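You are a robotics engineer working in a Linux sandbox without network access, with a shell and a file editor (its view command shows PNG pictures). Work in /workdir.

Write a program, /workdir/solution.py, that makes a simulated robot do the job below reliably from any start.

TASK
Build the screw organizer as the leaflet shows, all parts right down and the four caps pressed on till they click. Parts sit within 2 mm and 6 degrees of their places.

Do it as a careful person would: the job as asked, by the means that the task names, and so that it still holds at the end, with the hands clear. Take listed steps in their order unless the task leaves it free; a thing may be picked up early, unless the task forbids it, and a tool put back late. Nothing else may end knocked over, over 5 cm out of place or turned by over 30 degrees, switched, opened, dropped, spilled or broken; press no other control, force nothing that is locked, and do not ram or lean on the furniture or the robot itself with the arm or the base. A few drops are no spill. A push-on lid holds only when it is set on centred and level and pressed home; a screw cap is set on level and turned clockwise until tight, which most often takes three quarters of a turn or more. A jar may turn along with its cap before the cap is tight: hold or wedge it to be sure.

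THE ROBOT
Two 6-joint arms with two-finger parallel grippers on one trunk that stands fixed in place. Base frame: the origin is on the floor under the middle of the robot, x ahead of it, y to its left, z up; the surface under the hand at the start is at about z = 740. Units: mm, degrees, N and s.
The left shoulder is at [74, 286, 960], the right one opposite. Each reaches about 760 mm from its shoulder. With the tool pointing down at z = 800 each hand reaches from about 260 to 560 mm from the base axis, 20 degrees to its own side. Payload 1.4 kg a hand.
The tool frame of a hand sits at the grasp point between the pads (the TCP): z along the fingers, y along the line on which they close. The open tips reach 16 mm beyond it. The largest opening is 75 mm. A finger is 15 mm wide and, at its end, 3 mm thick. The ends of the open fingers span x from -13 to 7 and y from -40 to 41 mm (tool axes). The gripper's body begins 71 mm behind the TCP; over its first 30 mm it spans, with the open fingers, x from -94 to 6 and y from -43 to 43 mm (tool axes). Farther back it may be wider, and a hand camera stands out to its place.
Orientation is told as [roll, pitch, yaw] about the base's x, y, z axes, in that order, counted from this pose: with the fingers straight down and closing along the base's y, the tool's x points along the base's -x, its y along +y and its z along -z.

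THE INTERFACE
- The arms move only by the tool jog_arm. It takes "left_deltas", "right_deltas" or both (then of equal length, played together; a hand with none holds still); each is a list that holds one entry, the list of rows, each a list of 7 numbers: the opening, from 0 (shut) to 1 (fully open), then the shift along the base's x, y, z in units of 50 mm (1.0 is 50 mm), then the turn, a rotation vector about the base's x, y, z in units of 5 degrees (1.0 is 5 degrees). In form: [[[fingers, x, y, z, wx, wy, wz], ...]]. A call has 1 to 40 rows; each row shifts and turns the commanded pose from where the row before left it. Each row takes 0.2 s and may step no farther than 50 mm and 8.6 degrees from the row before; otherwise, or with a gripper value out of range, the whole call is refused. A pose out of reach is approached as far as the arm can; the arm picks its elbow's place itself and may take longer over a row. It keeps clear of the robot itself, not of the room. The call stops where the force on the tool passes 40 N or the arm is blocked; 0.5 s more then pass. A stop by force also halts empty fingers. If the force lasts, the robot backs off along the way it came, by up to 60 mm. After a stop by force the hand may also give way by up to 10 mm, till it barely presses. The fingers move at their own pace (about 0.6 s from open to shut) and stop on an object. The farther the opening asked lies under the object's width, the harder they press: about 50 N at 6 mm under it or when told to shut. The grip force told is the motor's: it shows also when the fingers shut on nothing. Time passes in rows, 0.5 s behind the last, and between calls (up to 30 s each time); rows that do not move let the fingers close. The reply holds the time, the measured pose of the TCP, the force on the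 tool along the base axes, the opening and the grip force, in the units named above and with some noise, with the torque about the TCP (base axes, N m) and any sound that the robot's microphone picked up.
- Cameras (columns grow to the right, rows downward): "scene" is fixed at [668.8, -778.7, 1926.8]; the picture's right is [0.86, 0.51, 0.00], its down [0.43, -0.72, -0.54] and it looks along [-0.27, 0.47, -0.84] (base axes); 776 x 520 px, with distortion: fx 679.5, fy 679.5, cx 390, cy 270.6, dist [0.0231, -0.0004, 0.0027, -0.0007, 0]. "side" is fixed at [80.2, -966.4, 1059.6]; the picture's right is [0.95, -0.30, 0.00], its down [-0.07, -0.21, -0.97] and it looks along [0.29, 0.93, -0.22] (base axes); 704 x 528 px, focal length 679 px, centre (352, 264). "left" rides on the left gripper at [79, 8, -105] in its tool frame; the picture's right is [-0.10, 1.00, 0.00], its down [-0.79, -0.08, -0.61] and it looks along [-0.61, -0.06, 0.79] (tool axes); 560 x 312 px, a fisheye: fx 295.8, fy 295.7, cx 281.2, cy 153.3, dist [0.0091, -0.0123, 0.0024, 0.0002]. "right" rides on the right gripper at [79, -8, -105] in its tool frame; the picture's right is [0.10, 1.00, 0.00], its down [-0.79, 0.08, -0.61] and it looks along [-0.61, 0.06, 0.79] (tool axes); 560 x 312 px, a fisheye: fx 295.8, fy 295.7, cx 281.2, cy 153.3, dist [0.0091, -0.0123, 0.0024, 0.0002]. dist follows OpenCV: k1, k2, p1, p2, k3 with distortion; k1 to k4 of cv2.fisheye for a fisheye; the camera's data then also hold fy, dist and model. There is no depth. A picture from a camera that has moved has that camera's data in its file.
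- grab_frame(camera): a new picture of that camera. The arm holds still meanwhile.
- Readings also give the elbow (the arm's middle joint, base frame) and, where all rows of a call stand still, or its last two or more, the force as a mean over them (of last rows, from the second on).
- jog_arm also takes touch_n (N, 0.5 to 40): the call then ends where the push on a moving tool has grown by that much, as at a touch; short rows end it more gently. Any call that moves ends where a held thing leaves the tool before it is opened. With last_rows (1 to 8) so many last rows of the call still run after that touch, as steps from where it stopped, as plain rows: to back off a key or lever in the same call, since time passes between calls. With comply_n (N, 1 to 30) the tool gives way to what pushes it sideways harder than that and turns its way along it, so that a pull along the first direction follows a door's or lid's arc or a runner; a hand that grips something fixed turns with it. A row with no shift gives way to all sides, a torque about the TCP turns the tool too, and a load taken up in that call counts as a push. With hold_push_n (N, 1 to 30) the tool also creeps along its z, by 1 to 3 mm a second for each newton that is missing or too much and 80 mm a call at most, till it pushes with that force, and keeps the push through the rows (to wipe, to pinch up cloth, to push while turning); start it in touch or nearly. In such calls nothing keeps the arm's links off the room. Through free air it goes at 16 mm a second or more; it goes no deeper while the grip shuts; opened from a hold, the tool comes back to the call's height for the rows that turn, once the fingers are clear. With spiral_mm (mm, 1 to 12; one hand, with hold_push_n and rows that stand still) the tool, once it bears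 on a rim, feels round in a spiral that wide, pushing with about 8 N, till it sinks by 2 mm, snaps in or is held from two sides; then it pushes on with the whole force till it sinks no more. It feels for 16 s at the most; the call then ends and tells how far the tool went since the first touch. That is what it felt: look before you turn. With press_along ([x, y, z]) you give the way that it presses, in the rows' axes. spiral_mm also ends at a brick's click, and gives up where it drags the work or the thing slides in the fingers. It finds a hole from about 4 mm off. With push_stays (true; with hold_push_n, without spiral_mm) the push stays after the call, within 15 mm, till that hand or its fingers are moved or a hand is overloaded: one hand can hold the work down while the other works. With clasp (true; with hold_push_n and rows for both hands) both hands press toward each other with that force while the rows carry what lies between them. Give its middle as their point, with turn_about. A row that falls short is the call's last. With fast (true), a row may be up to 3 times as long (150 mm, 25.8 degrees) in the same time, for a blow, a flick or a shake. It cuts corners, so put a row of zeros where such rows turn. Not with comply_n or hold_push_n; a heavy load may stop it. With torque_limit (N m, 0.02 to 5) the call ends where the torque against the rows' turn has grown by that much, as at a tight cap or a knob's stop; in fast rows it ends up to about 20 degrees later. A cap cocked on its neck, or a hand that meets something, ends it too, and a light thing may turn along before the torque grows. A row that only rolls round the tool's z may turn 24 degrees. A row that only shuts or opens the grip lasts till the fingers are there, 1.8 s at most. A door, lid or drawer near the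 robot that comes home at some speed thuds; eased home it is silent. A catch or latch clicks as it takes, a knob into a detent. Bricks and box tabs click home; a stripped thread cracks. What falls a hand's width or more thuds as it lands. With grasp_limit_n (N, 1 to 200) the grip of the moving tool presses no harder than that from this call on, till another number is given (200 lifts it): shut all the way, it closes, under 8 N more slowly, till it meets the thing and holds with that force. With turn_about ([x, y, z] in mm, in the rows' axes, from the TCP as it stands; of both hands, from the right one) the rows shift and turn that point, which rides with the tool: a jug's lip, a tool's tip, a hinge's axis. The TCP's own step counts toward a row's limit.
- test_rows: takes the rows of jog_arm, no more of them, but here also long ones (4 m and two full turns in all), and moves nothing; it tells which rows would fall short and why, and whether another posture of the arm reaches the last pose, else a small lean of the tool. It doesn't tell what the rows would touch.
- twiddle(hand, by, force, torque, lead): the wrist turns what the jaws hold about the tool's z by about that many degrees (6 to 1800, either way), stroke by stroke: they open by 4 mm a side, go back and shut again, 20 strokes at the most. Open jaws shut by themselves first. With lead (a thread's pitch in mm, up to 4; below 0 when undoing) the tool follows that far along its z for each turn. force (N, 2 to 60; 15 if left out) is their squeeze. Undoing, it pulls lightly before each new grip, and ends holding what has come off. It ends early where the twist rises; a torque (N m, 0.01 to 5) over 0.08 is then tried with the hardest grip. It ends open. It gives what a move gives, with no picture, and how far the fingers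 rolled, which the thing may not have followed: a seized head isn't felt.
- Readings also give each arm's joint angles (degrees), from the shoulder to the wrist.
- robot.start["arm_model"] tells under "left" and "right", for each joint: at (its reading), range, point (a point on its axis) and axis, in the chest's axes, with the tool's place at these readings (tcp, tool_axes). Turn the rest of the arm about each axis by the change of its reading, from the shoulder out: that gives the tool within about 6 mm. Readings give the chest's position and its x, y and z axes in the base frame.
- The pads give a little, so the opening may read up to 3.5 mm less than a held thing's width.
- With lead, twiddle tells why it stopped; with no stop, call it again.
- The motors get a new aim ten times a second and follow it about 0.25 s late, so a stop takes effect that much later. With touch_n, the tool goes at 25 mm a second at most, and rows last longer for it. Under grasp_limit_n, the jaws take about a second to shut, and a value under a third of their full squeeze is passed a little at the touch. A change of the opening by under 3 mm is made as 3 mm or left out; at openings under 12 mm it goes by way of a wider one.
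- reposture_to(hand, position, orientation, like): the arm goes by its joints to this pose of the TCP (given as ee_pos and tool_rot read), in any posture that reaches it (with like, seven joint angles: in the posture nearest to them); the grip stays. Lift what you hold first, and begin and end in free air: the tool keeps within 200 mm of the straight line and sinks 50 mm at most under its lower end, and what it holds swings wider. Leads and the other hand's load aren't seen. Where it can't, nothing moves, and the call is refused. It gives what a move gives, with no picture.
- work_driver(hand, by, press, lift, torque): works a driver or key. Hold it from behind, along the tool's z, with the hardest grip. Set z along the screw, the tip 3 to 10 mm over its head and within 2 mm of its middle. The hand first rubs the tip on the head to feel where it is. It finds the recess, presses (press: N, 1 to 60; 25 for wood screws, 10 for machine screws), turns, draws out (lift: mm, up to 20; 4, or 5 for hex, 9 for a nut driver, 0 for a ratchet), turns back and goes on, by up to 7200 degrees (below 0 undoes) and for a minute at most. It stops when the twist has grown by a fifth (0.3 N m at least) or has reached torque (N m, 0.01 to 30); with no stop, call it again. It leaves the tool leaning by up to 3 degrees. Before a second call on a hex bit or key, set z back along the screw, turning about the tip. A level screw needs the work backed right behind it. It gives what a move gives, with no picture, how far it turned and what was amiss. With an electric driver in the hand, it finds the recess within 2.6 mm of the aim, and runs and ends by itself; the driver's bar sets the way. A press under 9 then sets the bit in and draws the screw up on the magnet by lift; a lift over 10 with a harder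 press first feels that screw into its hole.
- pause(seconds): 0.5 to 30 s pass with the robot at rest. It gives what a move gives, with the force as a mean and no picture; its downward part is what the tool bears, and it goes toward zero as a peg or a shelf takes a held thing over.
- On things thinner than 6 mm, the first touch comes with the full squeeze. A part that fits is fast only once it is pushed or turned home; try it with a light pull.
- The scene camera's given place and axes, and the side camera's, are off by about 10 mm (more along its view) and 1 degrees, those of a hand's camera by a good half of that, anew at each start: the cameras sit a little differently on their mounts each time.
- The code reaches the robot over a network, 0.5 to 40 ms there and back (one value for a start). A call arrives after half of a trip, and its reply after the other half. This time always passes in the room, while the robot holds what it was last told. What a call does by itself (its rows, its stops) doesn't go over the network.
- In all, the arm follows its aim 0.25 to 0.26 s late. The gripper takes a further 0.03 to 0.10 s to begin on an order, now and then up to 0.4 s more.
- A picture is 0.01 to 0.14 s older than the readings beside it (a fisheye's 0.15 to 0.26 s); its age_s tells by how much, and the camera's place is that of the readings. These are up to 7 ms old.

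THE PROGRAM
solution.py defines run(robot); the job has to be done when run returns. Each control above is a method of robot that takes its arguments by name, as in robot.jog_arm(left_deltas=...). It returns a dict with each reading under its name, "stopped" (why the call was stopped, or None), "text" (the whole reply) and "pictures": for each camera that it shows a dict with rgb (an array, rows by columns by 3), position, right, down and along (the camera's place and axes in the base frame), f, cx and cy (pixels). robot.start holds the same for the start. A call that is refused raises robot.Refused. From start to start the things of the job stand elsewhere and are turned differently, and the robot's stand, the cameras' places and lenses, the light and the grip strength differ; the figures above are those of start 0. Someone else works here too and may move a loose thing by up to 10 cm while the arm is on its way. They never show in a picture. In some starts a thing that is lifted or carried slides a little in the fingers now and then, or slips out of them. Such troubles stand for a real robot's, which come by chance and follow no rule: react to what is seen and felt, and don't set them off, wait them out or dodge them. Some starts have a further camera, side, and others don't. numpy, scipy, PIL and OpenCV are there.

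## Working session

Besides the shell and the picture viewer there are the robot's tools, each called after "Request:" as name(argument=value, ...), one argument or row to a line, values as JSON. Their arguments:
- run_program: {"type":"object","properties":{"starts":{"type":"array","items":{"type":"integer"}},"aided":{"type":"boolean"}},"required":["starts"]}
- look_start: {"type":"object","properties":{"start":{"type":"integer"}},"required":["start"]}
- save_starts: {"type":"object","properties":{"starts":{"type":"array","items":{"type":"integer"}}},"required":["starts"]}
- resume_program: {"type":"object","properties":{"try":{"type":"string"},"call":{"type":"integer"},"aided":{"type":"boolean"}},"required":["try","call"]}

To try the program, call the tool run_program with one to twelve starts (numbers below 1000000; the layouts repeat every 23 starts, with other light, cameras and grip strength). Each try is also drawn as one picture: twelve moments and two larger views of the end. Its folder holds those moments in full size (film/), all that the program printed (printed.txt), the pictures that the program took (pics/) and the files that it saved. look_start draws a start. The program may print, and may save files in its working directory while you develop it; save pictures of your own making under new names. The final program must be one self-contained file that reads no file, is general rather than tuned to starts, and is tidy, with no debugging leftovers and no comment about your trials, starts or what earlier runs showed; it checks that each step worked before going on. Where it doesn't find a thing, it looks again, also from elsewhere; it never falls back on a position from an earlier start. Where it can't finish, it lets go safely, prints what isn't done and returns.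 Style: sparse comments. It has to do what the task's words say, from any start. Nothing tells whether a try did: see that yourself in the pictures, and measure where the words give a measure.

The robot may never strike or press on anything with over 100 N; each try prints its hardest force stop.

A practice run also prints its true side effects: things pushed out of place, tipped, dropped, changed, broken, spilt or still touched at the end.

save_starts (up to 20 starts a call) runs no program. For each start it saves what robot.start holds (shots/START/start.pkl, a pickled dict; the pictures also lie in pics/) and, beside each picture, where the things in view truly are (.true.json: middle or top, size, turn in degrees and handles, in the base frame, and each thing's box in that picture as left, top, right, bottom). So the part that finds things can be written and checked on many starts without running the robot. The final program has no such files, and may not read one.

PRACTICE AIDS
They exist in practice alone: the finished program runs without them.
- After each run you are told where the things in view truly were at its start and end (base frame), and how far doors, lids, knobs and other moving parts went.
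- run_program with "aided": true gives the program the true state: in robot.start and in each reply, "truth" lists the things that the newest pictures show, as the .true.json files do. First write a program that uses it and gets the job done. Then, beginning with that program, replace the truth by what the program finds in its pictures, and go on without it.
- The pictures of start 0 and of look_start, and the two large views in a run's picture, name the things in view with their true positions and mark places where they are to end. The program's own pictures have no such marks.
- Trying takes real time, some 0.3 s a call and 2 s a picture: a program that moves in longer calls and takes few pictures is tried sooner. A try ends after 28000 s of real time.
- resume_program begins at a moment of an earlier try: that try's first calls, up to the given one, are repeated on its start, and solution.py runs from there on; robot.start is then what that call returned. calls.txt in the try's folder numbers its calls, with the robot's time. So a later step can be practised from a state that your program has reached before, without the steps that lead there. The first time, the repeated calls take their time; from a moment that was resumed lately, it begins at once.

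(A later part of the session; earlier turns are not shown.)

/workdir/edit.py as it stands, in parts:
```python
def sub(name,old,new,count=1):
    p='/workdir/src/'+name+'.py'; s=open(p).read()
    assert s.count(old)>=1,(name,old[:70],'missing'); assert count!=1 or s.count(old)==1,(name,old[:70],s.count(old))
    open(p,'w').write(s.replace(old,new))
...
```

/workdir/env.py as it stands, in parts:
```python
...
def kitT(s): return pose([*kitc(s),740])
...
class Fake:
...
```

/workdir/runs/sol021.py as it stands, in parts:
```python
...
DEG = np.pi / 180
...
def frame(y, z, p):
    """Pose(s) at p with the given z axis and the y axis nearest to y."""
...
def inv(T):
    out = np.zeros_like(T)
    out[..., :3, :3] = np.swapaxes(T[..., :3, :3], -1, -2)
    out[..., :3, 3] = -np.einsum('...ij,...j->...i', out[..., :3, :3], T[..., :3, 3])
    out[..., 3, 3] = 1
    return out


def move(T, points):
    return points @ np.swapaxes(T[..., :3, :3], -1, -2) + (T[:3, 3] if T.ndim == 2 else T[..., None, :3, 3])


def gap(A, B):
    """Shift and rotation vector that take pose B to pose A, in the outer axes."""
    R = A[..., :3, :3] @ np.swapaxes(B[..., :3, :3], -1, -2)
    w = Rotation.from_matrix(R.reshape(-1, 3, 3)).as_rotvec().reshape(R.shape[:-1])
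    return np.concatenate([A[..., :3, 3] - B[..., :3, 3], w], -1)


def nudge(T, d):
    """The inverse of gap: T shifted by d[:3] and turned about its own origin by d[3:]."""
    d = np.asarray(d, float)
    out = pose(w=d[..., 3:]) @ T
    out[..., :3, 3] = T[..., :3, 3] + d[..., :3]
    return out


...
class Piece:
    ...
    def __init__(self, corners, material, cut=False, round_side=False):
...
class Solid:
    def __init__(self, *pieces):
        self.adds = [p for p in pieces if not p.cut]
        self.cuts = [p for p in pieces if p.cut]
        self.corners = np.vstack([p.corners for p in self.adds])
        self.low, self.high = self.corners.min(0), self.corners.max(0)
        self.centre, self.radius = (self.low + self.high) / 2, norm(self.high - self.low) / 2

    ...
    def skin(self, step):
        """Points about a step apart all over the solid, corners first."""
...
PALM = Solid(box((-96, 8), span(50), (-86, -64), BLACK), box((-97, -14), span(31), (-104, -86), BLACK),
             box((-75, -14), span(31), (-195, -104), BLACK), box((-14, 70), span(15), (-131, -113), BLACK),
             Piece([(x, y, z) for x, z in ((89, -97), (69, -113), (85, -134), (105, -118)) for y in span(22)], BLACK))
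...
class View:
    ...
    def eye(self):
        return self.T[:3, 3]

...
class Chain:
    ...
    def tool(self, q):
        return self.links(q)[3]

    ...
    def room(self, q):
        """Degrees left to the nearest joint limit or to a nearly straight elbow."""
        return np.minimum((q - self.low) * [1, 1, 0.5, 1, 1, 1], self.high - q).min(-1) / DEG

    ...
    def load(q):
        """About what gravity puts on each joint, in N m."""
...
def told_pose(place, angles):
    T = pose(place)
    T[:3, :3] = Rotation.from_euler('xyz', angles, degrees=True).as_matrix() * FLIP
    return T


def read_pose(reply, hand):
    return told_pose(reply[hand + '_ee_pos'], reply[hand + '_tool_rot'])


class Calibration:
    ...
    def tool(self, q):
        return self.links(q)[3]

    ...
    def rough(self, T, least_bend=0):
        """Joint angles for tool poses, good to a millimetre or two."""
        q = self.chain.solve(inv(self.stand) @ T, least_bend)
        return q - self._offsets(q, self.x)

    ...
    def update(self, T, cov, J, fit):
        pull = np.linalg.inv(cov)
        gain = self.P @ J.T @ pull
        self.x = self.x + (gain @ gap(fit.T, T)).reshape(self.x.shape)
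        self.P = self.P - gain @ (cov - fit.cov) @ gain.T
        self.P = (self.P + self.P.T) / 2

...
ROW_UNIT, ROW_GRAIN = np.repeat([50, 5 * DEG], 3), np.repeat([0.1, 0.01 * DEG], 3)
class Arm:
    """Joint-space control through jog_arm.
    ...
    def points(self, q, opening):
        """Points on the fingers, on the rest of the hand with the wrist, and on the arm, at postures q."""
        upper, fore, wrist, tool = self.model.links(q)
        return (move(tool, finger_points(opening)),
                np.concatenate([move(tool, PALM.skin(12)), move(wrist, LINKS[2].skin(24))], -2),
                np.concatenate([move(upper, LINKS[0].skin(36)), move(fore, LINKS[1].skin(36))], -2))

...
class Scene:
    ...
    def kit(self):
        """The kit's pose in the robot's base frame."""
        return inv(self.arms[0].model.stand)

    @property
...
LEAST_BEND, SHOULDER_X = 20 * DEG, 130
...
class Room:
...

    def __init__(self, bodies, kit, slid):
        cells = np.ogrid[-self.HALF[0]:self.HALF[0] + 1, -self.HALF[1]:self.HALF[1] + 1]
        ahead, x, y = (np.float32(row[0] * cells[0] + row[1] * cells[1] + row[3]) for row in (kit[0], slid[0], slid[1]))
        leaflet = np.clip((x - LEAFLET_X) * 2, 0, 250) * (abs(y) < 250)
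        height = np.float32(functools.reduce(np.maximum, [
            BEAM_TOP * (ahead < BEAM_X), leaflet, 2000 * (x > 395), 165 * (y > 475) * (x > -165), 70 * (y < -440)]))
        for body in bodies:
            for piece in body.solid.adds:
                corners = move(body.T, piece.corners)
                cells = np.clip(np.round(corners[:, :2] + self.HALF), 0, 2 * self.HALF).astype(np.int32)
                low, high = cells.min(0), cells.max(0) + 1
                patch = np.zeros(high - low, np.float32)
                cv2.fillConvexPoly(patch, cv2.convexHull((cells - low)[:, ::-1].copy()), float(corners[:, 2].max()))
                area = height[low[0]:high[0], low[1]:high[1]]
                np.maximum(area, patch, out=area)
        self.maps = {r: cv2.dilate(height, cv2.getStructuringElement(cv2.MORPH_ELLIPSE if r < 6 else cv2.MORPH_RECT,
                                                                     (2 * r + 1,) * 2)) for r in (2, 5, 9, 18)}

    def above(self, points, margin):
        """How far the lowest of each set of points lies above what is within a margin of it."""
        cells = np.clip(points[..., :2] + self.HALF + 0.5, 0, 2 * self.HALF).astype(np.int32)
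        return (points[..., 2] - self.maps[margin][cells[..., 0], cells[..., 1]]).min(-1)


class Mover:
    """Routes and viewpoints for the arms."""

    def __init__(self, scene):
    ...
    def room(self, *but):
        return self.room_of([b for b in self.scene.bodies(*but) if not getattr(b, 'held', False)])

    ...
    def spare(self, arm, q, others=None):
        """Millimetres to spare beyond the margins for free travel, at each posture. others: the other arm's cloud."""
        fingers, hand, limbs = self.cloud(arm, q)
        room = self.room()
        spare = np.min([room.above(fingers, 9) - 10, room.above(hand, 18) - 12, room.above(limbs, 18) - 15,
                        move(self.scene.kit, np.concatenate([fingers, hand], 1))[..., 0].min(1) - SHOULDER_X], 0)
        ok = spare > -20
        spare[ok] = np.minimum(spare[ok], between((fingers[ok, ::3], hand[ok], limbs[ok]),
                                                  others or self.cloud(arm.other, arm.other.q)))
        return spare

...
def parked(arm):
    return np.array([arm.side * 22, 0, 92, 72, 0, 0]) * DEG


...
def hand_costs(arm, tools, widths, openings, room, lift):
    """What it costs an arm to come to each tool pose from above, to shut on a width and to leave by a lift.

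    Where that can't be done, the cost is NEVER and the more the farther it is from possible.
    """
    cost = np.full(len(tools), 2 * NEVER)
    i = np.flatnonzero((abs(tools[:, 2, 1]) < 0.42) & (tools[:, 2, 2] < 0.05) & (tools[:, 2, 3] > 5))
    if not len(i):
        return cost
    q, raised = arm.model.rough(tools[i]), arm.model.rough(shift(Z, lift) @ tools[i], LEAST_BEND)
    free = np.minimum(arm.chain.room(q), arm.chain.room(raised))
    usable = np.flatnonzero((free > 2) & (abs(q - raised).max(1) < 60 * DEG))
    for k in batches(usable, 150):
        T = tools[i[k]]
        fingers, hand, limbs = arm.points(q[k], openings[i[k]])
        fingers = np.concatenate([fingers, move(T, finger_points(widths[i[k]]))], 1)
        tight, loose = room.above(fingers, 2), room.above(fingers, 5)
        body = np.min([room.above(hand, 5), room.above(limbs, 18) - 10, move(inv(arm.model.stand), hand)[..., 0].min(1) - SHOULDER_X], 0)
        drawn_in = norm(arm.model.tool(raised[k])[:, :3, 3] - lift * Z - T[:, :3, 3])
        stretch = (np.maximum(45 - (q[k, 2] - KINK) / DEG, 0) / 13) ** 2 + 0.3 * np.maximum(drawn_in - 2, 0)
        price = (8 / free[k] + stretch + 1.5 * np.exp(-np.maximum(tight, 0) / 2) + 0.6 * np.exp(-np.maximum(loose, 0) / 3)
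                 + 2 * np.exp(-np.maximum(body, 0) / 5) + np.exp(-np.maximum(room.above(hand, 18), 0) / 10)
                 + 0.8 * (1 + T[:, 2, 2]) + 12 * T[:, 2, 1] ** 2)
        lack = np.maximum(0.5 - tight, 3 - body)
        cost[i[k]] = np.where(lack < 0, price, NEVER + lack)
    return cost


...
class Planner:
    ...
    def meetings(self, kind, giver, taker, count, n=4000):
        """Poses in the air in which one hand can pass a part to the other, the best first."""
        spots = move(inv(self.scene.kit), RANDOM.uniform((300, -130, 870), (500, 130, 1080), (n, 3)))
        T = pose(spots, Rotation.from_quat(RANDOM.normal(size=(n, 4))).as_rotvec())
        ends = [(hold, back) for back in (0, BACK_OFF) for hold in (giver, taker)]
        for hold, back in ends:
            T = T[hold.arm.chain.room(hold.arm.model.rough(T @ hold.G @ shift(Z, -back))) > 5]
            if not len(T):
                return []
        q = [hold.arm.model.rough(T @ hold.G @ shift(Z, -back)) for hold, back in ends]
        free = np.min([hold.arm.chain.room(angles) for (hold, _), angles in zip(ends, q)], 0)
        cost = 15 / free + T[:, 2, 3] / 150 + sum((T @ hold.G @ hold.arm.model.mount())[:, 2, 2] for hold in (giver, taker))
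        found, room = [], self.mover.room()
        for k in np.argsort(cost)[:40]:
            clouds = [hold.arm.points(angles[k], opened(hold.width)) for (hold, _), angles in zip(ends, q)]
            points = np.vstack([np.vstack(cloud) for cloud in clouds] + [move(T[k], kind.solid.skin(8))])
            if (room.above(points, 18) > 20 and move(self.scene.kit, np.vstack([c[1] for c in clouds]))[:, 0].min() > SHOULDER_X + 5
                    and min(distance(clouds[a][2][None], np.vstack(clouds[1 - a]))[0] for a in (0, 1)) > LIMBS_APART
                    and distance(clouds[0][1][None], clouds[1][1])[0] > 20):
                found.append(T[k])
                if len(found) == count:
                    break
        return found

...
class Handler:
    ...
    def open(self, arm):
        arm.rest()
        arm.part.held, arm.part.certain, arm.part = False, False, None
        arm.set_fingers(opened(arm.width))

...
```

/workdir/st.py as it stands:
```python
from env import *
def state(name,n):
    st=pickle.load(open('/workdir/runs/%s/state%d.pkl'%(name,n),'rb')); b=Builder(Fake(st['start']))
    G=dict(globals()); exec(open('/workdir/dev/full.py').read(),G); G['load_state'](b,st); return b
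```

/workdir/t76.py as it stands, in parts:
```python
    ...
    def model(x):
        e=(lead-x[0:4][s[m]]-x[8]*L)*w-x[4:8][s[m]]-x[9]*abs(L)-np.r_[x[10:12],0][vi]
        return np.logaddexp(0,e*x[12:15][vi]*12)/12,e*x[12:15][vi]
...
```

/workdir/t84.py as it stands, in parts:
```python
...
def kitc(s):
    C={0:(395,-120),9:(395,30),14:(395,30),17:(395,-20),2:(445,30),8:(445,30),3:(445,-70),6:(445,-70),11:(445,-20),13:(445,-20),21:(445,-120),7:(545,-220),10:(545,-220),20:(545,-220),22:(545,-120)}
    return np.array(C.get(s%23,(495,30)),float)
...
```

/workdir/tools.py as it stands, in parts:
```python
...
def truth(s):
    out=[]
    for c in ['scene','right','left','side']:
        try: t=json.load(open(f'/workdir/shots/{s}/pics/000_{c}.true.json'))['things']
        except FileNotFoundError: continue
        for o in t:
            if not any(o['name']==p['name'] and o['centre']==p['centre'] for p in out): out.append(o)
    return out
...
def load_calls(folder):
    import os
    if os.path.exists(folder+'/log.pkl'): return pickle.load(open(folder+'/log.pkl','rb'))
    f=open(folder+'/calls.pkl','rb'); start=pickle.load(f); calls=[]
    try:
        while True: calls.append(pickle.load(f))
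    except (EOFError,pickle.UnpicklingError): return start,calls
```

```bash
cd /workdir && cat jj.py; cat seg.py; cat rp.py; cat dev/log.py; sed -n 410,432p runs/021_start125/calls.txt | cut -c1-150
```

```text
"""jj.py run from to: joint aims and readings of each jog."""
from env import *
start,calls=load_calls('/workdir/runs/'+sys.argv[1]); a,b=int(sys.argv[2]),int(sys.argv[3]); full=len(sys.argv)>4
arms={h:Arm(Fake(start),h) for h in('left','right')}; cmd={}
for i,(n,k,r) in enumerate(calls[:b]):
    if n=='reposture_to':
        cmd[k['hand']]=told_pose(k['position'],k['orientation'])
        if i>=a: print(i,'anchor',k['hand'],r if isinstance(r,Exception) else r.get(k['hand']+'_joint angles'))
    if n=='jog_arm' and isinstance(r,dict):
        h='left' if 'left_deltas' in k else 'right'; A=arms[h]; aims=[]
        for row in k[h+'_deltas'][0]:
            cmd[h]=nudge(cmd[h],np.array(row[1:])*ROW_UNIT); aims.append(A.chain.solve(cmd[h])/DEG)
        if i>=a:
            if full: print(np.array(aims))
            q=(np.delete(r[h+'_joint angles'],2)-A.chain.zero)*A.chain.sign
            print(i,h[0],len(aims),'t%.1f'%r['time_s'],'aim',aims[-1].round(1),'read',q,'F',r[h+'_ft_force'],r[h+'_opening'],[l[:90] for l in r['text'].split('\n') if 'heard' in l or 'stopped' in l or 'allow' in l or 'short' in l] or '')
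    elif i>=a and n=='grab_frame': print(i,'pic',k['camera'])
import sys,re
d,a,b=sys.argv[1],int(sys.argv[2]),int(sys.argv[3]); drop=sys.argv[4].split(',') if len(sys.argv)>4 else ['trim','cam ','lineup']
on=False
for l in open('runs/%s/dev.txt'%d):
    if l.startswith('==='): on=a<=int(l.split()[4])<=b
    if on and not any(k and l.strip().startswith(k) for k in drop): print(re.sub(r' +',' ',l.rstrip()).replace('[ ','[').replace(' ]',']')[:220])
"""Replay helper: G, rob = prepare('014_start59'); hook things; go()."""
import os,sys,pickle; os.environ['OMP_NUM_THREADS']='1'; os.environ['OPENBLAS_NUM_THREADS']='1'
import numpy as np, cv2
sys.path.insert(0,'/workdir'); from tools import load_calls
np.set_printoptions(precision=2,suppress=True,linewidth=190)
class Done(BaseException): pass
class Replay:
    Refused=RuntimeError
    def __init__(s,folder,last):
        s.start,s.calls=load_calls(folder); s.n=0; s.last=min(last,len(s.calls))
    def __getattr__(s,name):
        def call(**kw):
            if s.n>=s.last: raise Done
            n,k,r=s.calls[s.n]; s.n+=1
            assert n==name,(n,name,s.n)
            if isinstance(r,Exception): raise r
            r=dict(r)
            if r.get('pictures'): r['pictures']={k:{**p,'rgb':cv2.imdecode(p['rgb'],1)} for k,p in r['pictures'].items()}
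            return r
        return call
def prepare(name,last=10**9):
    folder='/workdir/runs/'+name; src=open('/workdir/runs/sol%s.py'%name[:3]).read()
    d='/tmp/rp%d_%s'%(os.getpid(),name); os.makedirs(d,exist_ok=True); os.chdir(d)
    G={'__name__':'sol'}; exec(compile(src,'sol','exec'),G); rob=Replay(folder,last)
    G['Logged'].dump=lambda s:None; G['Logged'].keep=lambda *a:None; G['save_state']=lambda *a:None
    def go():
        try: G['run'](rob)
        except Done: pass
    return G,rob,go
import pickle, time as _time
class TimeUp(BaseException): pass
def _slim(r):
    if isinstance(r,Exception): return RuntimeError(str(r))
    r=dict(r)
    if r.get('pictures'): r['pictures']={k:{**p,'rgb':cv2.imencode('.png',np.ascontiguousarray(p['rgb']))[1]} for k,p in r['pictures'].items()}
    return r
class Logged:
    deadline=1e99
    def __init__(self, robot):
        self._r=robot; self.start=robot.start; self.Refused=robot.Refused; self.n=0
        self._f=open('calls.pkl','wb'); pickle.dump(robot.start,self._f)
    def keep(self,name,kw,r):
        pickle.dump((name,kw,_slim(r)),self._f); self._f.flush()
    def __getattr__(self, name):
        f=getattr(self._r,name)
        def call(**kw):
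            if _time.time()>self.deadline: raise TimeUp
            try: r=f(**kw)
            except self.Refused as e:
                self.keep(name,kw,e); raise
            self.keep(name,kw,r); self.n+=1
            if 'time_s' in r: self.t=r['time_s']
            return r
        return call
    def dump(self): pass
_LOG=open('dev.txt','a',buffering=1)
def note(*a):
    with np.printoptions(precision=2,suppress=True,linewidth=200): print(*a,file=_LOG)
410 653.1 s jog_arm
411 655.3 s jog_arm
412 655.3 s grab_frame
413 655.3 s grab_frame
414 655.6 s grab_frame
415 665.9 s jog_arm
416 665.9 s grab_frame
417 667.8 s jog_arm
418 669.9 s jog_arm
419 669.9 s grab_frame
420 672.0 s jog_arm
421 672.9 s jog_arm
422 673.8 s jog_arm
423 675.0 s jog_arm
424 677.3 s jog_arm
425 677.3 s grab_frame
426 682.9 s jog_arm
427 690.4 s jog_arm
428 696.4 s jog_arm
429 696.4 s grab_frame
430 696.4 s grab_frame
431 697.3 s jog_arm
432 697.4 s grab_frame
```

```bash
cd /workdir && python jj.py 021_start125 420 426 full; cat > t92.py <<'EOF'
from env import *
start,calls=load_calls('/workdir/runs/'+sys.argv[1]); i0=int(sys.argv[2]); cmd={}
for i,(n,k,r) in enumerate(calls[:i0+1]):
    if n=='reposture_to': cmd[k['hand']]=told_pose(k['position'],k['orientation'])
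    if n=='jog_arm' and isinstance(r,dict):
        h='left' if 'left_deltas' in k else 'right'
        for row in k[h+'_deltas'][0]:
            cmd[h]=nudge(cmd[h],np.array(row[1:])*ROW_UNIT)
            if i==i0: print(cmd[h][:3,3],cmd[h][:3,2])
        if i>=i0-1: print('read',r[h+'_ee_pos'],read_pose(r,h)[:3,2])
EOF
python t92.py 021_start125 423; python seg.py 021_start125 413 413 cam,TEXT | head -30
```

```text
[[ -9.86  57.69  66.39  39.54  21.61 -98.61]
 [ -9.86  57.71  66.36  37.94  21.62 -99.91]]
420 r 2 t672.9 aim [ -9.9  57.7  66.4  37.9  21.6 -99.9] read [ -9.8  58.   66.7  37.8  21.6 -99.9] F [3.1, -0.6, -2.0] 31.9 ["right joints allow a turn about the tool's z of: [220.0, -10.0]"]
[[ -9.8   57.73  66.35  39.4   21.61 -98.8 ]
 [ -9.81  57.74  66.35  38.01  21.61 -99.87]]
421 r 2 t673.8 aim [ -9.8  57.7  66.3  38.   21.6 -99.9] read [ -9.8  58.   66.7  37.9  21.6 -99.9] F [2.3, -0.3, 0.5] 31.9 ["right joints allow a turn about the tool's z of: [220.0, -10.0]"]
[[ -9.81  57.74  66.35  38.01  21.61 -99.87]
 [ -9.81  57.74  66.35  38.01  21.61 -99.87]]
422 r 2 t675.0 aim [ -9.8  57.7  66.3  38.   21.6 -99.9] read [  -9.8   58.    66.7   37.5   21.7 -100. ] F [3.6, 0.1, 0.4] 5.5 ["right joints allow a turn about the tool's z of: [220.0, -10.0]"]
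[[ -10.29   54.73   65.09   39.88   21.73 -100.77]
 [ -10.32   53.36   64.78   41.82   21.73 -100.8 ]
 [ -10.35   52.17   64.35   43.49   21.73 -100.82]
 [ -10.36   51.12   63.79   44.92   21.74 -100.84]
 [ -10.39   50.62   63.39   45.45   21.74 -100.85]
 [ -10.38   50.5    63.33   45.18   21.74 -100.85]
 [ -10.38   50.5    63.33   45.18   21.74 -100.85]
 [ -10.38   50.5    63.33   45.18   21.74 -100.85]
 [  -9.95   52.45   64.44   44.53   21.74 -100.22]]
423 r 9 t677.3 aim [ -10.    52.5   64.4   44.5   21.7 -100.2] read [ -10.4   51.4   64.6   44.8   20.4 -100.2] F [1.0, -0.7, 1.0] 5.3 ["right joints allow a turn about the tool's z of: [220.0, -10.0]"]
424 pic right
[[-52.03  49.91  61.59  25.92 -10.32 -33.98]
 [-48.25  47.3   63.17  28.69  -9.7  -32.01]
 [-44.68  44.85  64.62  31.02  -9.15 -30.32]
 [-41.06  42.33  66.17  33.34  -8.6  -28.6 ]
 [-37.38  39.79  67.71  35.71  -8.04 -26.84]
 [-33.64  37.21  69.28  38.12  -7.47 -25.06]
 [-29.81  34.59  70.87  40.59  -6.88 -23.23]
 [-25.92  31.9   72.51  43.09  -6.29 -21.38]
 [-21.94  29.16  74.2   45.65  -5.68 -19.47]
 [-17.87  26.38  75.87  48.31  -5.06 -17.52]
 [-13.69  23.52  77.61  51.02  -4.41 -15.53]
 [ -9.41  20.57  79.41  53.79  -3.76 -13.48]
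 [ -4.99  17.52  81.31  56.63  -3.08 -11.36]
 [ -0.43  14.39  83.22  59.6   -2.38  -9.18]
 [  4.3   11.18  85.17  62.67  -1.65  -6.89]
 [  9.19   7.81  87.23  65.88  -0.9   -4.55]
 [ 14.29   4.33  89.36  69.2   -0.11  -2.09]
 [ 19.28   0.93  91.43  72.08   0.59   0.1 ]
 [ 22.05  -0.96  92.6   73.08   0.89   1.04]
 [ 22.64  -1.34  92.82  72.58   0.83   0.88]
 [ 22.64  -1.34  92.82  72.58   0.83   0.88]
 [ 22.64  -1.34  92.82  72.58   0.83   0.88]
 [ 22.22  -0.26  91.88  71.99   0.08   0.01]]
425 l 23 t682.9 aim [22.2 -0.3 91.9 72.   0.1  0. ] read [21.9  0.  91.5 72.3 -0.1 -0.2] F [0.3, -0.2, -0.3] 0.0 ["left joints allow a turn about the tool's z of: [120.0, -120.0]"]
read [586.6, -493.9, 809.9] [ 0.22 -0.41 -0.88]
[ 591.9 -500.   846.2] [ 0.25 -0.42 -0.87]
[ 589.2 -499.8  858.1] [ 0.25 -0.42 -0.87]
[ 587.4 -499.7  869.4] [ 0.25 -0.42 -0.87]
[ 586.4 -499.7  880.3] [ 0.25 -0.42 -0.87]
[ 586.9 -500.   886.6] [ 0.25 -0.42 -0.87]
[ 588.2 -500.2  888.4] [ 0.26 -0.42 -0.87]
[ 588.2 -500.2  888.4] [ 0.26 -0.42 -0.87]
[ 588.2 -500.2  888.4] [ 0.26 -0.42 -0.87]
[ 583.9 -495.3  864.7] [ 0.23 -0.42 -0.88]
read [583.8, -496.5, 870.5] [ 0.24 -0.4  -0.89]
=== step 5 call 413 t 655.3 real 2529 cpu 144
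kit [-0.76 -0.75 -0. -0. -0. 0.02] q 0.73 n 722
costs long divider [[6.2]] [[0, 0]]
holds long divider 6.0 [('right', [39.0, 0.0, 26.0], [-0.38, 0.0, -0.92])]
 travel right [-0.06 -0.16 0.18 -0.09 -0.17 -0.13] [0.03 -0.04 -0.09 -0.08 -0.07 -0.03] [0.05 0.04 0.22 -0.07 0.2 -0.12]
 sight [-5.29 0.76 -1.72 -0.86 -2.27 -0.19] q 0.66 n 182
 line right [1.46 -0.4 3.89]
 line right [0.65 -0.49 1.23]
 sight [2.44 -1.43 1.39 1.9 -5.59 0.27] q 0.78 n 208
 line right [1.49 0.59 1.54]
 trim [1.49 0.59 1.54 -0.13 -0.42 0.11] [-0. -0. -0. 0.43 -0. 0.11]
 trim [0.82 0.66 1.31 -0.08 -0.27 0.05] [-0. -0. -0. 0.26 -0. 0.06]
 closed 5.5 6.0 [0.21 0. 1.25 0. -0.05 0.]
 line right [2.1 -1.71 11.14]
 regrip [-0.89 -0.04 -0.89 -0.03 0.34 -0.36] q 0.62 n 142 grip [-0.68 -0.04 0.37 -0.03 0.29 -0.36]
holds long divider -4.6 [('right', [38.0, -0.0, 26.0], [-0.38, 0.0, -0.93])]
 travel left [-0.3 0.09 -0.53 0.23 -0.17 -0.29] [0.07 -0.07 0.08 -0.06 -0. -0.04] [0.07 0.13 0.1 -0.16 0.11 0.14]
 travel right [0.07 0.09 0.63 -0.46 0.27 0.24] [0.03 -0.05 -0.15 -0.03 -0.1 -0.06] [0.05 0.04 0.17 -0.11 0.18 -0.14]
 watcher [0.52 0.58 0.62 0.64] 40 own 1.43
 travel left [0.07 0.16 -0.83 0.67 0.21 0.1] [0.06 -0.08 0.14 -0.12 -0.02 -0.05] [0.07 0.12 0.05 -0.11 0.1 0.15]
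TROUBLE the kit is not where it was
kit [-10.88 -3.22 0. 0. -0. -1.24] q 0.73 n 649
KIT SLID
```

```bash
cd /workdir && cat pics.py; python pics.py 021_start125 2 418 424 413 431
```

```text
"""pics.py run cols n1 n2 ...: the pictures of those calls (first picture at or after each)."""
from env import *
start,calls=load_calls('/workdir/runs/'+sys.argv[1]); c=int(sys.argv[2]); ims=[]
for a in sys.argv[3:]:
    i=int(a)
    while calls[i][0]!='grab_frame': i+=1
    n,k,r=calls[i]; im=cv2.imdecode(r['pictures'][k['camera']]['rgb'],1); im=cv2.resize(im,(560,312)); cv2.putText(im,'%d %s'%(i,k['camera']),(4,14),0,.5,(255,255,0),1); ims.append(im)
ims+=[0*ims[0]]*(-len(ims)%c); save('a',np.vstack([np.hstack(ims[i:i+c]) for i in range(0,len(ims),c)]))
```

View /workdir/v/a.png

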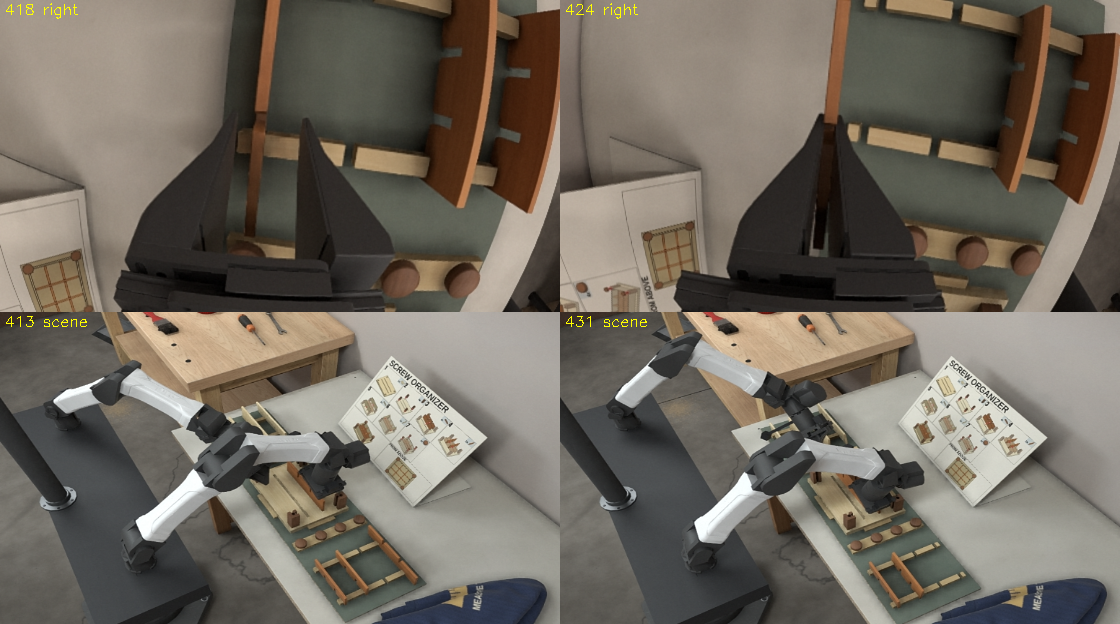

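```bash
cd /workdir && cat > t93.py <<'EOF'
from st import *
import re
for d in sorted(glob.glob('runs/021_*'))+sorted(glob.glob('runs/019_*')):
    name=d.split('/')[1]; s=int(name.split('start')[1])
    ns=sorted(int(re.findall(r'state(\d+)',f)[0]) for f in glob.glob(d+'/state*.pkl'))
    out=[]
    for n in ns[:5:2]:
        st=pickle.load(open(d+'/state%d.pkl'%n,'rb'))
        a=[Arm(Fake(st['start']),h) for h in('left','right')]
        for A,(m,_,_) in zip(a,st['arms']): vars(A.model).update(m)
        out.append('%d: %s'%(n,np.array([inv(A.model.stand)[0,3]-kitc(s)[0] for A in a]).round()))
    # reading-frame x of the kit centre as the tool would find it
    T=frame(Y,np.array([0.3,0,-1]),np.array([0,0,60.]))
    e=[ (A.chain.tool(A.model.rough(T,LEAST_BEND))[0,3]-(kitT(s)@A.model.tool(A.model.rough(T,LEAST_BEND)))[0,3]).round() for A in a]
    print(name,s%23,kitc(s),out,e)
EOF
python t93.py
```

```text
021_start116 1 [495.  30.] ['25: [ 3. -3.]', '127: [ 2. -3.]', '198: [ 2. -4.]'] [np.float64(2.0), np.float64(4.0)]
021_start117 2 [445.  30.] ['27: [-8. -0.]', '131: [-9. -2.]', '214: [-8. -2.]'] [np.float64(-1.0), np.float64(-2.0)]
021_start118 3 [445. -70.] ['27: [-4.  0.]', '135: [-4. -1.]', '208: [-6. -1.]'] [np.float64(0.0), np.float64(0.0)]
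021_start119 4 [495.  30.] ['25: [ 0. 12.]', '125: [-3.  7.]', '214: [-4.  7.]'] [np.float64(-0.0), np.float64(4.0)]
021_start122 7 [ 545. -220.] ['38: [2. 4.]', '187: [1. 3.]', '322: [1. 2.]'] [np.float64(3.0), np.float64(1.0)]
021_start125 10 [ 545. -220.] ['28: [-13.  -3.]', '43: [-13.  -3.]', '96: [-13.  -2.]'] [np.float64(-4.0), np.float64(2.0)]
021_start127 12 [495.  30.] ['25: [-3. -2.]', '120: [-10.  -5.]', '205: [-8. -6.]'] [np.float64(2.0), np.float64(-1.0)]
021_start130 15 [495.  30.] ['56: [-6. 13.]', '115: [-6. 12.]', '240: [-6. 11.]'] [np.float64(0.0), np.float64(4.0)]
021_start132 17 [395. -20.] ['25: [-20.   4.]', '76: [-21.   3.]', '150: [-21.   2.]'] [np.float64(-4.0), np.float64(3.0)]
021_start134 19 [495.  30.] ['29: [-10.   3.]', '122: [-12.   6.]', '195: [-14.   5.]'] [np.float64(-0.0), np.float64(0.0)]
021_start135 20 [ 545. -220.] ['25: [ 7. 14.]', '125: [ 8. 14.]', '196: [10. 13.]'] [np.float64(3.0), np.float64(2.0)]
021_start137 22 [ 545. -120.] ['29: [-15.  -9.]', '85: [-15.  -9.]', '195: [-14. -11.]'] [np.float64(-2.0), np.float64(1.0)]
019_start102 10 [ 545. -220.] ['25: [-14.  -1.]', '131: [-14.  -2.]', '242: [-14.  -2.]'] [np.float64(-3.0), np.float64(1.0)]
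019_start104 12 [495.  30.] ['25: [-6. -3.]', '152: [-6. -6.]', '259: [-7. -6.]'] [np.float64(2.0), np.float64(-1.0)]
019_start107 15 [495.  30.] ['27: [-7. 12.]', '149: [-8. 10.]', '234: [-6. 10.]'] [np.float64(1.0), np.float64(3.0)]
019_start109 17 [395. -20.] ['35: [-22.   9.]', '161: [-21.   9.]', '240: [-23.   9.]'] [np.float64(-3.0), np.float64(4.0)]
019_start111 19 [495.  30.] ['27: [-8.  9.]', '152: [-12.   7.]', '192: [-12.   7.]'] [np.float64(-0.0), np.float64(2.0)]
019_start112 20 [ 545. -220.] ['26: [13. 14.]', '93: [13. 13.]', '214: [12. 13.]'] [np.float64(3.0), np.float64(3.0)]
019_start114 22 [ 545. -120.] ['27: [-18.  -4.]', '164: [-18.  -8.]', '208: [-17.  -9.]'] [np.float64(-2.0), np.float64(0.0)]
019_start92 0 [ 395. -120.] ['27: [8. 9.]', '169: [9. 8.]', '271: [11.  6.]'] [np.float64(10.0), np.float64(-0.0)]
019_start93 1 [495.  30.] ['27: [6. 3.]', '147: [1. 0.]', '269: [ 1. -4.]'] [np.float64(1.0), np.float64(-0.0)]
019_start94 2 [445.  30.] ['27: [-4.  1.]', '143: [-7. -2.]', '275: [-8. -3.]'] [np.float64(-1.0), np.float64(-1.0)]
019_start98 6 [445. -70.] ['27: [-5.  4.]', '165: [-10.   3.]', '337: [-10.   3.]'] [np.float64(-4.0), np.float64(-1.0)]
019_start99 7 [ 545. -220.] ['26: [1. 6.]', '184: [-1.  6.]', '242: [-0.  5.]'] [np.float64(1.0), np.float64(1.0)]
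```

```bash
cd /workdir && cat t91.py; cat > t94.py <<'EOF'
from st import *
import re
for d in sorted(glob.glob('runs/021_*'))+sorted(glob.glob('runs/019_*')):
    name=d.split('/')[1]; s=int(name.split('start')[1])
    ns=sorted(int(re.findall(r'state(\d+)',f)[0]) for f in glob.glob(d+'/state*.pkl'))
    st=pickle.load(open(d+'/state%d.pkl'%ns[2],'rb'))
    a=[Arm(Fake(st['start']),h) for h in('left','right')]
    for A,(m,_,_) in zip(a,st['arms']): vars(A.model).update(m)
    out=[]
    for A in a:
        q=np.array([-A.side*10,25,90,65,0,0])*DEG
        K=inv(A.model.stand); e=A.chain.tool(q)[:3,3]-move(K,A.model.tool(q)[:3,3])
        out.append((K[:3,3]+e-kitT(s)[:3,3]).round()); out.append((gap(K,np.eye(4))[3:]/DEG).round(1)); out.append((A.model.x[1]/DEG).round(1))
    print(name,s%23,*out)
print(A.chain.low/DEG,A.chain.high/DEG)
EOF
python t94.py
```

```text
from st import *
b=state('021_start132',187); sc=b.scene
for p in sc.loose:
    if p.kind is POST:
        print(p.T,p.certain,(sc.kit@p.T)[:3,3]); b.planner.enrich(p); room=b.mover.room(p)
        for arm,r in b.planner.picks(p,room).items():
            k=np.argsort(r.cost)[:3]; print(arm.hand,r.cost[k],POST.grasps[0][k][:,:3,3],POST.grasps[0][k][:,:3,2],r.stances[k])
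        arm=sc.arms[0]; G,W,weak=POST.grasps; tools=p.T@G
        q=arm.model.rough(tools); free=arm.chain.room(q); ok=(abs(tools[:,2,1])<0.42)&(tools[:,2,2]<0.05)&(tools[:,2,3]>5)&(free>2)
        print(ok.sum())
        f,h,l=arm.points(q[ok],opened(W[ok])); x=move(sc.kit,h)[...,0].min(1); t=room.above(f,2); bd=room.above(h,5)
        for k in np.argsort(-np.minimum(np.minimum(x-133,t),bd))[:12]: print((q[ok][k]/DEG).round(),x[k].round(),t[k].round(1),bd[k].round(1),tools[ok][k][:3,2],tools[ok][k][:3,1])
021_start116 1 [ 1.  1. -3.] [0.1 0.7 0.6] [-0.  -0.2 -0.  -0.  -1.5 -2.9] [ 1. -2. -3.] [-0.   0.6 -0.5] [ 0.  -0.2  0.4  0.2  0.1  4.9]
021_start117 2 [-4. -2. -4.] [0.1 1.3 0.2] [ 0.   0.6  0.6  0.5 -1.5 -0.2] [-1. -1. -2.] [-0.1  1.2 -0.8] [ 0.  -0.2  0.3  0.2  2.4 -0.2]
021_start118 3 [-2. -4. -1.] [-0.3  0.8  0. ] [ 0.   0.6 -0.5  1.3  0.   0.3] [-3. -1. -2.] [-0.1  1.4 -0.3] [ 0.   0.6 -0.  -0.8  0.8 -1.9]
021_start119 4 [-2. -1. -3.] [ 0.1  0.9 -0.1] [ 0.  -0.5  0.5 -0.3 -0.6 -0.8] [-4. -3. -5.] [-0.1  1.3  0.1] [-0.   0.2  0.2 -3.2 -0.4  1.3]
021_start122 7 [-3.  0. -5.] [ 0.1  1.  -0. ] [-0.   0.6 -0.3 -1.3  0.4 -2. ] [-2. -2. -2.] [ 0.2  0.8 -0.1] [ 0.   0.4 -0.1 -1.3 -0.1  1.3]
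021_start125 10 [ 3. -2. -3.] [-0.3  0.6  0.4] [-0.  -0.2  0.4  3.5 -0.9 -4. ] [-2.  1. -4.] [0.1 1.  0.5] [-0.   0.2  0.3 -0.6 -2.5  0.7]
021_start127 12 [-5. -1. -6.] [ 0.1  1.3 -0.2] [-0.   0.4  0.7  0.1  1.1  5.1] [ 3. -0. -4.] [-0.3  0.6 -1.4] [ 0.  -0.1 -0.   2.   4.1 -2.1]
021_start130 15 [-4. -1. -4.] [0.  1.4 0.1] [-0.   0.4  0.2  0.2  0.  -2.6] [-3. -3. -2.] [0.1 1.  0. ] [ 0.   0.2 -0.2 -3.5 -0.2 -0.9]
021_start132 17 [-4. -6.  0.] [-0.5  0.9 -0.5] [0.  0.2 0.2 3.4 0.5 1.1] [-3. -5. -3.] [-0.5  0.8  0.7] [-0.  -0.5 -0.3 -1.9 -1.2  1.8]
021_start134 19 [-3. -3. -2.] [-0.3  0.7 -0.3] [-0.   0.   0.1  1.9  1.2  1.6] [-3. -3. -2.] [-0.2  1.2 -0.4] [ 0.   0.7  0.2 -1.9  1.6  0.1]
021_start135 20 [ 0.  6. -8.] [0.3 1.1 0.4] [-0.  -0.1  0.4 -3.1 -1.2 -1.3] [-2. -2. -1.] [ 0.2  0.6 -0.2] [ 0.   0.7 -0.9 -3.  -0.8  1.4]
021_start137 22 [-5. -4. -3.] [-0.3  0.8 -0.4] [ 0.   0.6 -0.8  2.6  1.7 -2.5] [-4.  1. -6.] [0.  1.4 0.3] [-0.  -0.2  0.2  1.5 -0.2 -2. ]
019_start102 10 [ 4. -2.  0.] [-0.3  0.4  0.5] [-0.  -0.3 -0.   3.8 -1.1 -4.6] [-1.  1. -2.] [0.  0.7 0.3] [-0.  -0.3  0.1 -0.1 -2.2  0.7]
019_start104 12 [-4. -3. -3.] [-0.   1.1 -0.3] [0.  0.5 0.1 0.2 1.  5.3] [ 1. -1. -5.] [-0.3  0.8 -1.3] [ 0.   0.1  0.2  1.8  4.1 -2.4]
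019_start107 15 [-5. -0. -4.] [-0.   1.3 -0. ] [ 0.   0.7 -0.1  0.1 -0.  -2.4] [-3. -3. -4.] [-0.1  1.3 -0.1] [-0.   0.5 -0.  -3.9 -0.  -0.4]
019_start109 17 [-5. -4. -0.] [-0.2  1.6  0. ] [ 0.   1.  -0.2  3.8  0.5 -0.2] [-1. -2. -2.] [-0.2  0.7  0.3] [-0.  -0.2 -0.6 -2.  -1.2  2.6]
019_start111 19 [-3. -2. -3.] [-0.   1.  -0.4] [ 0.   0.5 -0.2  2.   1.1  1.2] [-1. -2. -3.] [-0.   1.4 -0.5] [ 0.   0.1  0.  -1.5  1.6  1.2]
019_start112 20 [ 1.  1. -2.] [0.  0.2 0.1] [ 0.  -0.6  1.2 -4.2 -1.2  0.9] [-1. -3. -3.] [ 0.1  0.7 -0.1] [ 0.   0.4 -1.  -2.6 -0.7  1. ]
019_start114 22 [-6. -4. -2.] [-0.1  1.1 -0.4] [ 0.   1.1  0.4  2.   1.7 -1.8] [-4.  1. -4.] [-0.1  1.1  0.2] [-0.  -0.2  0.5  1.  -0.1 -2.3]
019_start92 0 [-7.  1.  1.] [-0.3  1.5 -0.6] [ 0.   0.4 -0.7 -3.6  2.9  0.7] [ 1. -2. -0.] [-0.1  0.3 -0.2] [-0.  -0.5 -0.2 -1.8  1.1  4.6]
019_start93 1 [-0.  1. -1.] [0.  0.5 0.5] [-0.   0.1  0.4 -0.8 -1.3 -2.7] [ 4. -1. -1.] [ 0.3  0.2 -0.5] [ 0.  -0.9  0.1  1.  -0.   5. ]
019_start94 2 [-3. -2. -3.] [0.1 1.1 0.3] [-0.   0.9  0.3  0.6 -1.5 -0.1] [-2. -1. -2.] [-0.   1.1 -0.6] [ 0.   0.1  0.1 -0.   2.2 -0.6]
019_start98 6 [-3. -1. -2.] [-0.1  0.8 -0. ] [-0.   0.1  0.7  0.4 -0.6  1.3] [-1. -2. -3.] [-0.4  1.  -0.8] [ 0.   0.  -0.1 -1.   2.7  0.5]
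019_start99 7 [-5.  2. -4.] [ 0.   0.9 -0.3] [-0.   0.5  0.4 -1.8  0.7 -1.3] [-3. -1. -3.] [ 0.1  0.8 -0.1] [-0.   0.8 -0.9 -1.   0.1  1. ]
[-148.    -88.     24.26  -88.    -84.   -118.  ] [173. 118. 175.  88.  84. 118.]
```

```bash
cd /workdir && cat edit.py && cat > e16.py <<'EOF'
from edit import *
sub('e_scene','''        """The kit's pose in the robot's base frame."""
        return inv(self.arms[0].model.stand)
''','''        """The kit's pose in the robot's base frame, as a hand's readings would tell it."""
        arm = self.arms[0]
        T, q = inv(arm.model.stand), parked(arm)
        return nudge(T, gap(arm.chain.tool(q), T @ arm.model.tool(q)) * [1, 1, 1, 0, 0, 0])
''')
sub('g_room','''    def __init__(self, bodies, kit, slid):
''','''    def __init__(self, bodies, kit, slid):
        self.kit = kit
''')
sub('g_room','''        return (points[..., 2] - self.maps[margin][cells[..., 0], cells[..., 1]]).min(-1)
''','''        return (points[..., 2] - self.maps[margin][cells[..., 0], cells[..., 1]]).min(-1)

    def ahead(self, points):
        """How far the nearest of each set of points lies in front of the robot's shoulders."""
        return move(self.kit, points)[..., 0].min(-1) - SHOULDER_X
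''')
sub('g_room','''                        move(self.scene.kit, np.concatenate([fingers, hand], 1))[..., 0].min(1) - SHOULDER_X], 0)''','''                        room.ahead(fingers), room.ahead(hand)], 0)''')
sub('h_plan','''room.above(limbs, 18) - 10, move(inv(arm.model.stand), hand)[..., 0].min(1) - SHOULDER_X], 0)''','''room.above(limbs, 18) - 10, room.ahead(hand)], 0)''')
sub('h_plan','''move(self.scene.kit, np.vstack([c[1] for c in clouds]))[:, 0].min() > SHOULDER_X + 5''','''room.ahead(np.vstack([c[1] for c in clouds])) > 5''')
EOF
PYTHONPATH=. python e16.py && cat >> t91.py <<'EOF'
        q=np.array([0,-10,136,55,0,3.7])*DEG; T=arm.chain.tool(q); P=move(T,PALM.skin(12)); print('refused at',T[:3,3],P[P[:,0].argmin()], move(sc.kit,arm.points(q,40)[1])[:,0].min())
EOF
time python t91.py
```

```text
def sub(name,old,new,count=1):
    p='/workdir/src/'+name+'.py'; s=open(p).read()
    assert s.count(old)>=1,(name,old[:70],'missing'); assert count!=1 or s.count(old)==1,(name,old[:70],s.count(old))
    open(p,'w').write(s.replace(old,new))
def between(name,a,b,new):
    p='/workdir/src/'+name+'.py'; s=open(p).read()
    assert s.count(a)==1,(name,a,s.count(a)); i=s.index(a); j=s.index(b,i+len(a)) if b else len(s)
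    open(p,'w').write(s[:i]+new+s[j:])
[[  -0.06    0.     -1.   -188.19]
 [  -1.      0.      0.06  322.28]
 [   0.      1.      0.     12.23]
 [   0.      0.      0.      1.  ]] True [202.19 305.98 757.41]
left [1.56 1.61 1.63] [[  0.    24.53 -21.24]
 [  0.    24.21 -22.48]
 [  0.    24.   -21.6 ]] [[ 0.   -0.99  0.13]
 [ 0.   -0.99  0.12]
 [ 0.   -0.99  0.12]] [[0 0]
 [0 0]
 [0 0]]
right [1078.53 1080.99 1082.89] [[  0.     0.   -15.  ]
 [  0.     4.59 -30.09]
 [  0.     2.68 -21.47]] [[ 0.   -0.38  0.92]
 [ 0.   -0.38  0.92]
 [ 0.   -0.38  0.92]] [[  0 -40]
 [  0 -40]
 [  0 -40]]
555
[ -1.  14. 145.  25.  -0.   2.] 136.0 3.2 22.6 [-0.13  0.01 -0.99] [ 0.06  1.   -0.  ]
[ -1.  14. 145.  25.  -0.   2.] 136.0 2.8 21.8 [-0.12  0.01 -0.99] [ 0.06  1.   -0.  ]
[ -1.  14. 145.  25.  -0.   2.] 136.0 2.6 21.9 [-0.13  0.01 -0.99] [ 0.06  1.   -0.  ]
[ -1.  14. 145.  25.  -0.   2.] 136.0 3.3 21.8 [-0.12  0.01 -0.99] [ 0.06  1.   -0.  ]
[ -1.  14. 145.  24.  -0.   2.] 136.0 2.4 20.8 [-0.12  0.01 -0.99] [ 0.06  1.   -0.  ]
[ -1.  14. 145.  24.  -0.   2.] 136.0 2.2 20.5 [-0.12  0.01 -0.99] [ 0.06  1.   -0.  ]
[ -1.  15. 144.  26.  -0.   2.] 137.0 2.2 21.5 [-0.14  0.01 -0.99] [ 0.06  1.   -0.  ]
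[ -1.  14. 145.  24.  -0.   2.] 135.0 2.1 20.0 [-0.12  0.01 -0.99] [ 0.06  1.   -0.  ]
[ -1.  15. 144.  27.  -0.   2.] 136.0 2.1 19.7 [-0.16  0.01 -0.99] [ 0.06  1.   -0.  ]
[ -1.  15. 144.  27.  -0.   2.] 136.0 2.1 19.7 [-0.16  0.01 -0.99] [ 0.06  1.   -0.  ]
[ -1.  15. 145.  26.  -0.   2.] 136.0 2.1 21.4 [-0.14  0.01 -0.99] [ 0.06  1.   -0.  ]
[ -1.  14. 145.  25.  -0.   2.] 136.0 1.9 21.3 [-0.13  0.01 -0.99] [ 0.06  1.   -0.  ]
refused at [219.5  302.84 885.14] [ 115.38  287.66 1004.97] 123.07911021116524
real	0m7.436s
user	0m7.313s
sys	0m0.092s
```

```bash
cd /workdir && grep -h -i -E "robot's body|meet the" runs/*/dev.txt runs/*/printed.txt 2>/dev/null | cut -c1-260 | sort | uniq -c | sort -rn | head; python -c "
from tools import *
for o in truth(17):
    if 'post' in o['name']: print(o)"; python -c "
import cv2,numpy as np
a=cv2.imread('/workdir/runs/021_start132/pics/'+sorted(f for f in __import__('os').listdir('/workdir/runs/021_start132/pics') if f.endswith('side.png'))[-1]); print(a.shape); cv2.imwrite('/workdir/v/a.png',cv2.resize(a[80:420,200:620],None,fx=2.5,fy=2.5,interpolation=cv2.INTER_CUBIC))"
```

```text
      7 TEXT right ['right hand out of reach, approached as far as the arm can: row 1 (row 1: the arm would meet the other arm; short by 4.0 mm and 1.0 degrees)']
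      4 TEXT right ['right hand out of reach, approached as far as the arm can: row 1 (row 1: the arm would meet the other arm; short by 5.0 mm and 1.0 degrees)']
      2 TEXT right ['right hand out of reach, approached as far as the arm can: row 1 (row 1: the arm would meet the other arm; short by 3.0 mm and 1.0 degrees)']
      2 TEXT left ["left hand out of reach, approached as far as the arm can: row 3 (row 3: the arm would meet the robot's body; short by 9.0 mm and 0.0 degrees)"]
      1 TEXT right ['right hand out of reach, approached as far as the arm can: row 29 (row 29: the arm would meet the other arm; short by 8.0 mm and 1.0 degrees)']
      1 TEXT right ['right hand out of reach, approached as far as the arm can: row 2 (row 2: the arm would meet the other arm; short by 8.0 mm and 1.0 degrees)', 'heard: snap']
      1 TEXT right ['right hand out of reach, approached as far as the arm can: row 1 (row 1: the arm would meet the other arm; short by 7.0 mm and 2.0 degrees)']
      1 TEXT right ['right hand out of reach, approached as far as the arm can: row 1 (row 1: the arm would meet the other arm; short by 29.0 mm and 1.0 degrees)']
      1 TEXT right ['right hand out of reach, approached as far as the arm can: row 1 (row 1: the arm would meet the other arm; short by 22.0 mm and 1.0 degrees)']
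      1 TEXT left ['left hand out of reach, approached as far as the arm can: row 32 (row 32: the arm would meet the other arm; short by 3.0 mm and 0.0 degrees)']
{'name': 'corner post', 'centre': [339.0, 204.0, 761.0], 'size': [24.0, 24.0, 70.0], 'yaw': -114.0, 'tilt': 90, 'foot_top_z': [749.0, 773.0], 'box': [423, 331, 476, 359]}
{'name': 'corner post', 'centre': [207.0, 302.0, 752.0], 'size': [24.0, 24.0, 70.0], 'yaw': -93.0, 'tilt': 90, 'foot_top_z': [740.0, 764.0], 'box': [546, 334, 595, 372]}
{'name': 'corner post', 'centre': [572.0, 263.0, 775.0], 'size': [24.0, 24.0, 70.0], 'yaw': -77.0, 'tilt': 0, 'foot_top_z': [740.0, 810.0], 'box': [303, 422, 335, 476]}
{'name': 'corner post', 'centre': [519.0, 177.0, 775.0], 'size': [24.0, 24.0, 70.0], 'yaw': 162.0, 'tilt': 0, 'foot_top_z': [740.0, 810.0], 'box': [311, 355, 336, 403]}
{'name': 'post cap', 'centre': [224.0, -259.0, 751.0], 'size': [30.0, 30.0, 22.0], 'yaw': 149.0, 'tilt': 180, 'foot_top_z': [740.0, 762.0], 'box': [344, 170, 360, 182]}
{'name': 'post cap', 'centre': [366.0, -188.0, 762.0], 'size': [30.0, 30.0, 22.0], 'yaw': -90.0, 'tilt': 0, 'foot_top_z': [751.0, 773.0], 'box': [294, 203, 311, 218]}
{'name': 'post cap', 'centre': [424.0, -188.0, 762.0], 'size': [30.0, 30.0, 22.0], 'yaw': -90.0, 'tilt': 0, 'foot_top_z': [751.0, 773.0], 'box': [264, 213, 282, 229]}
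{'name': 'post cap', 'centre': [531.0, -165.0, 751.0], 'size': [30.0, 30.0, 22.0], 'yaw': 152.0, 'tilt': 0, 'foot_top_z': [740.0, 762.0], 'box': [210, 246, 229, 262]}
(528, 704, 3)
```

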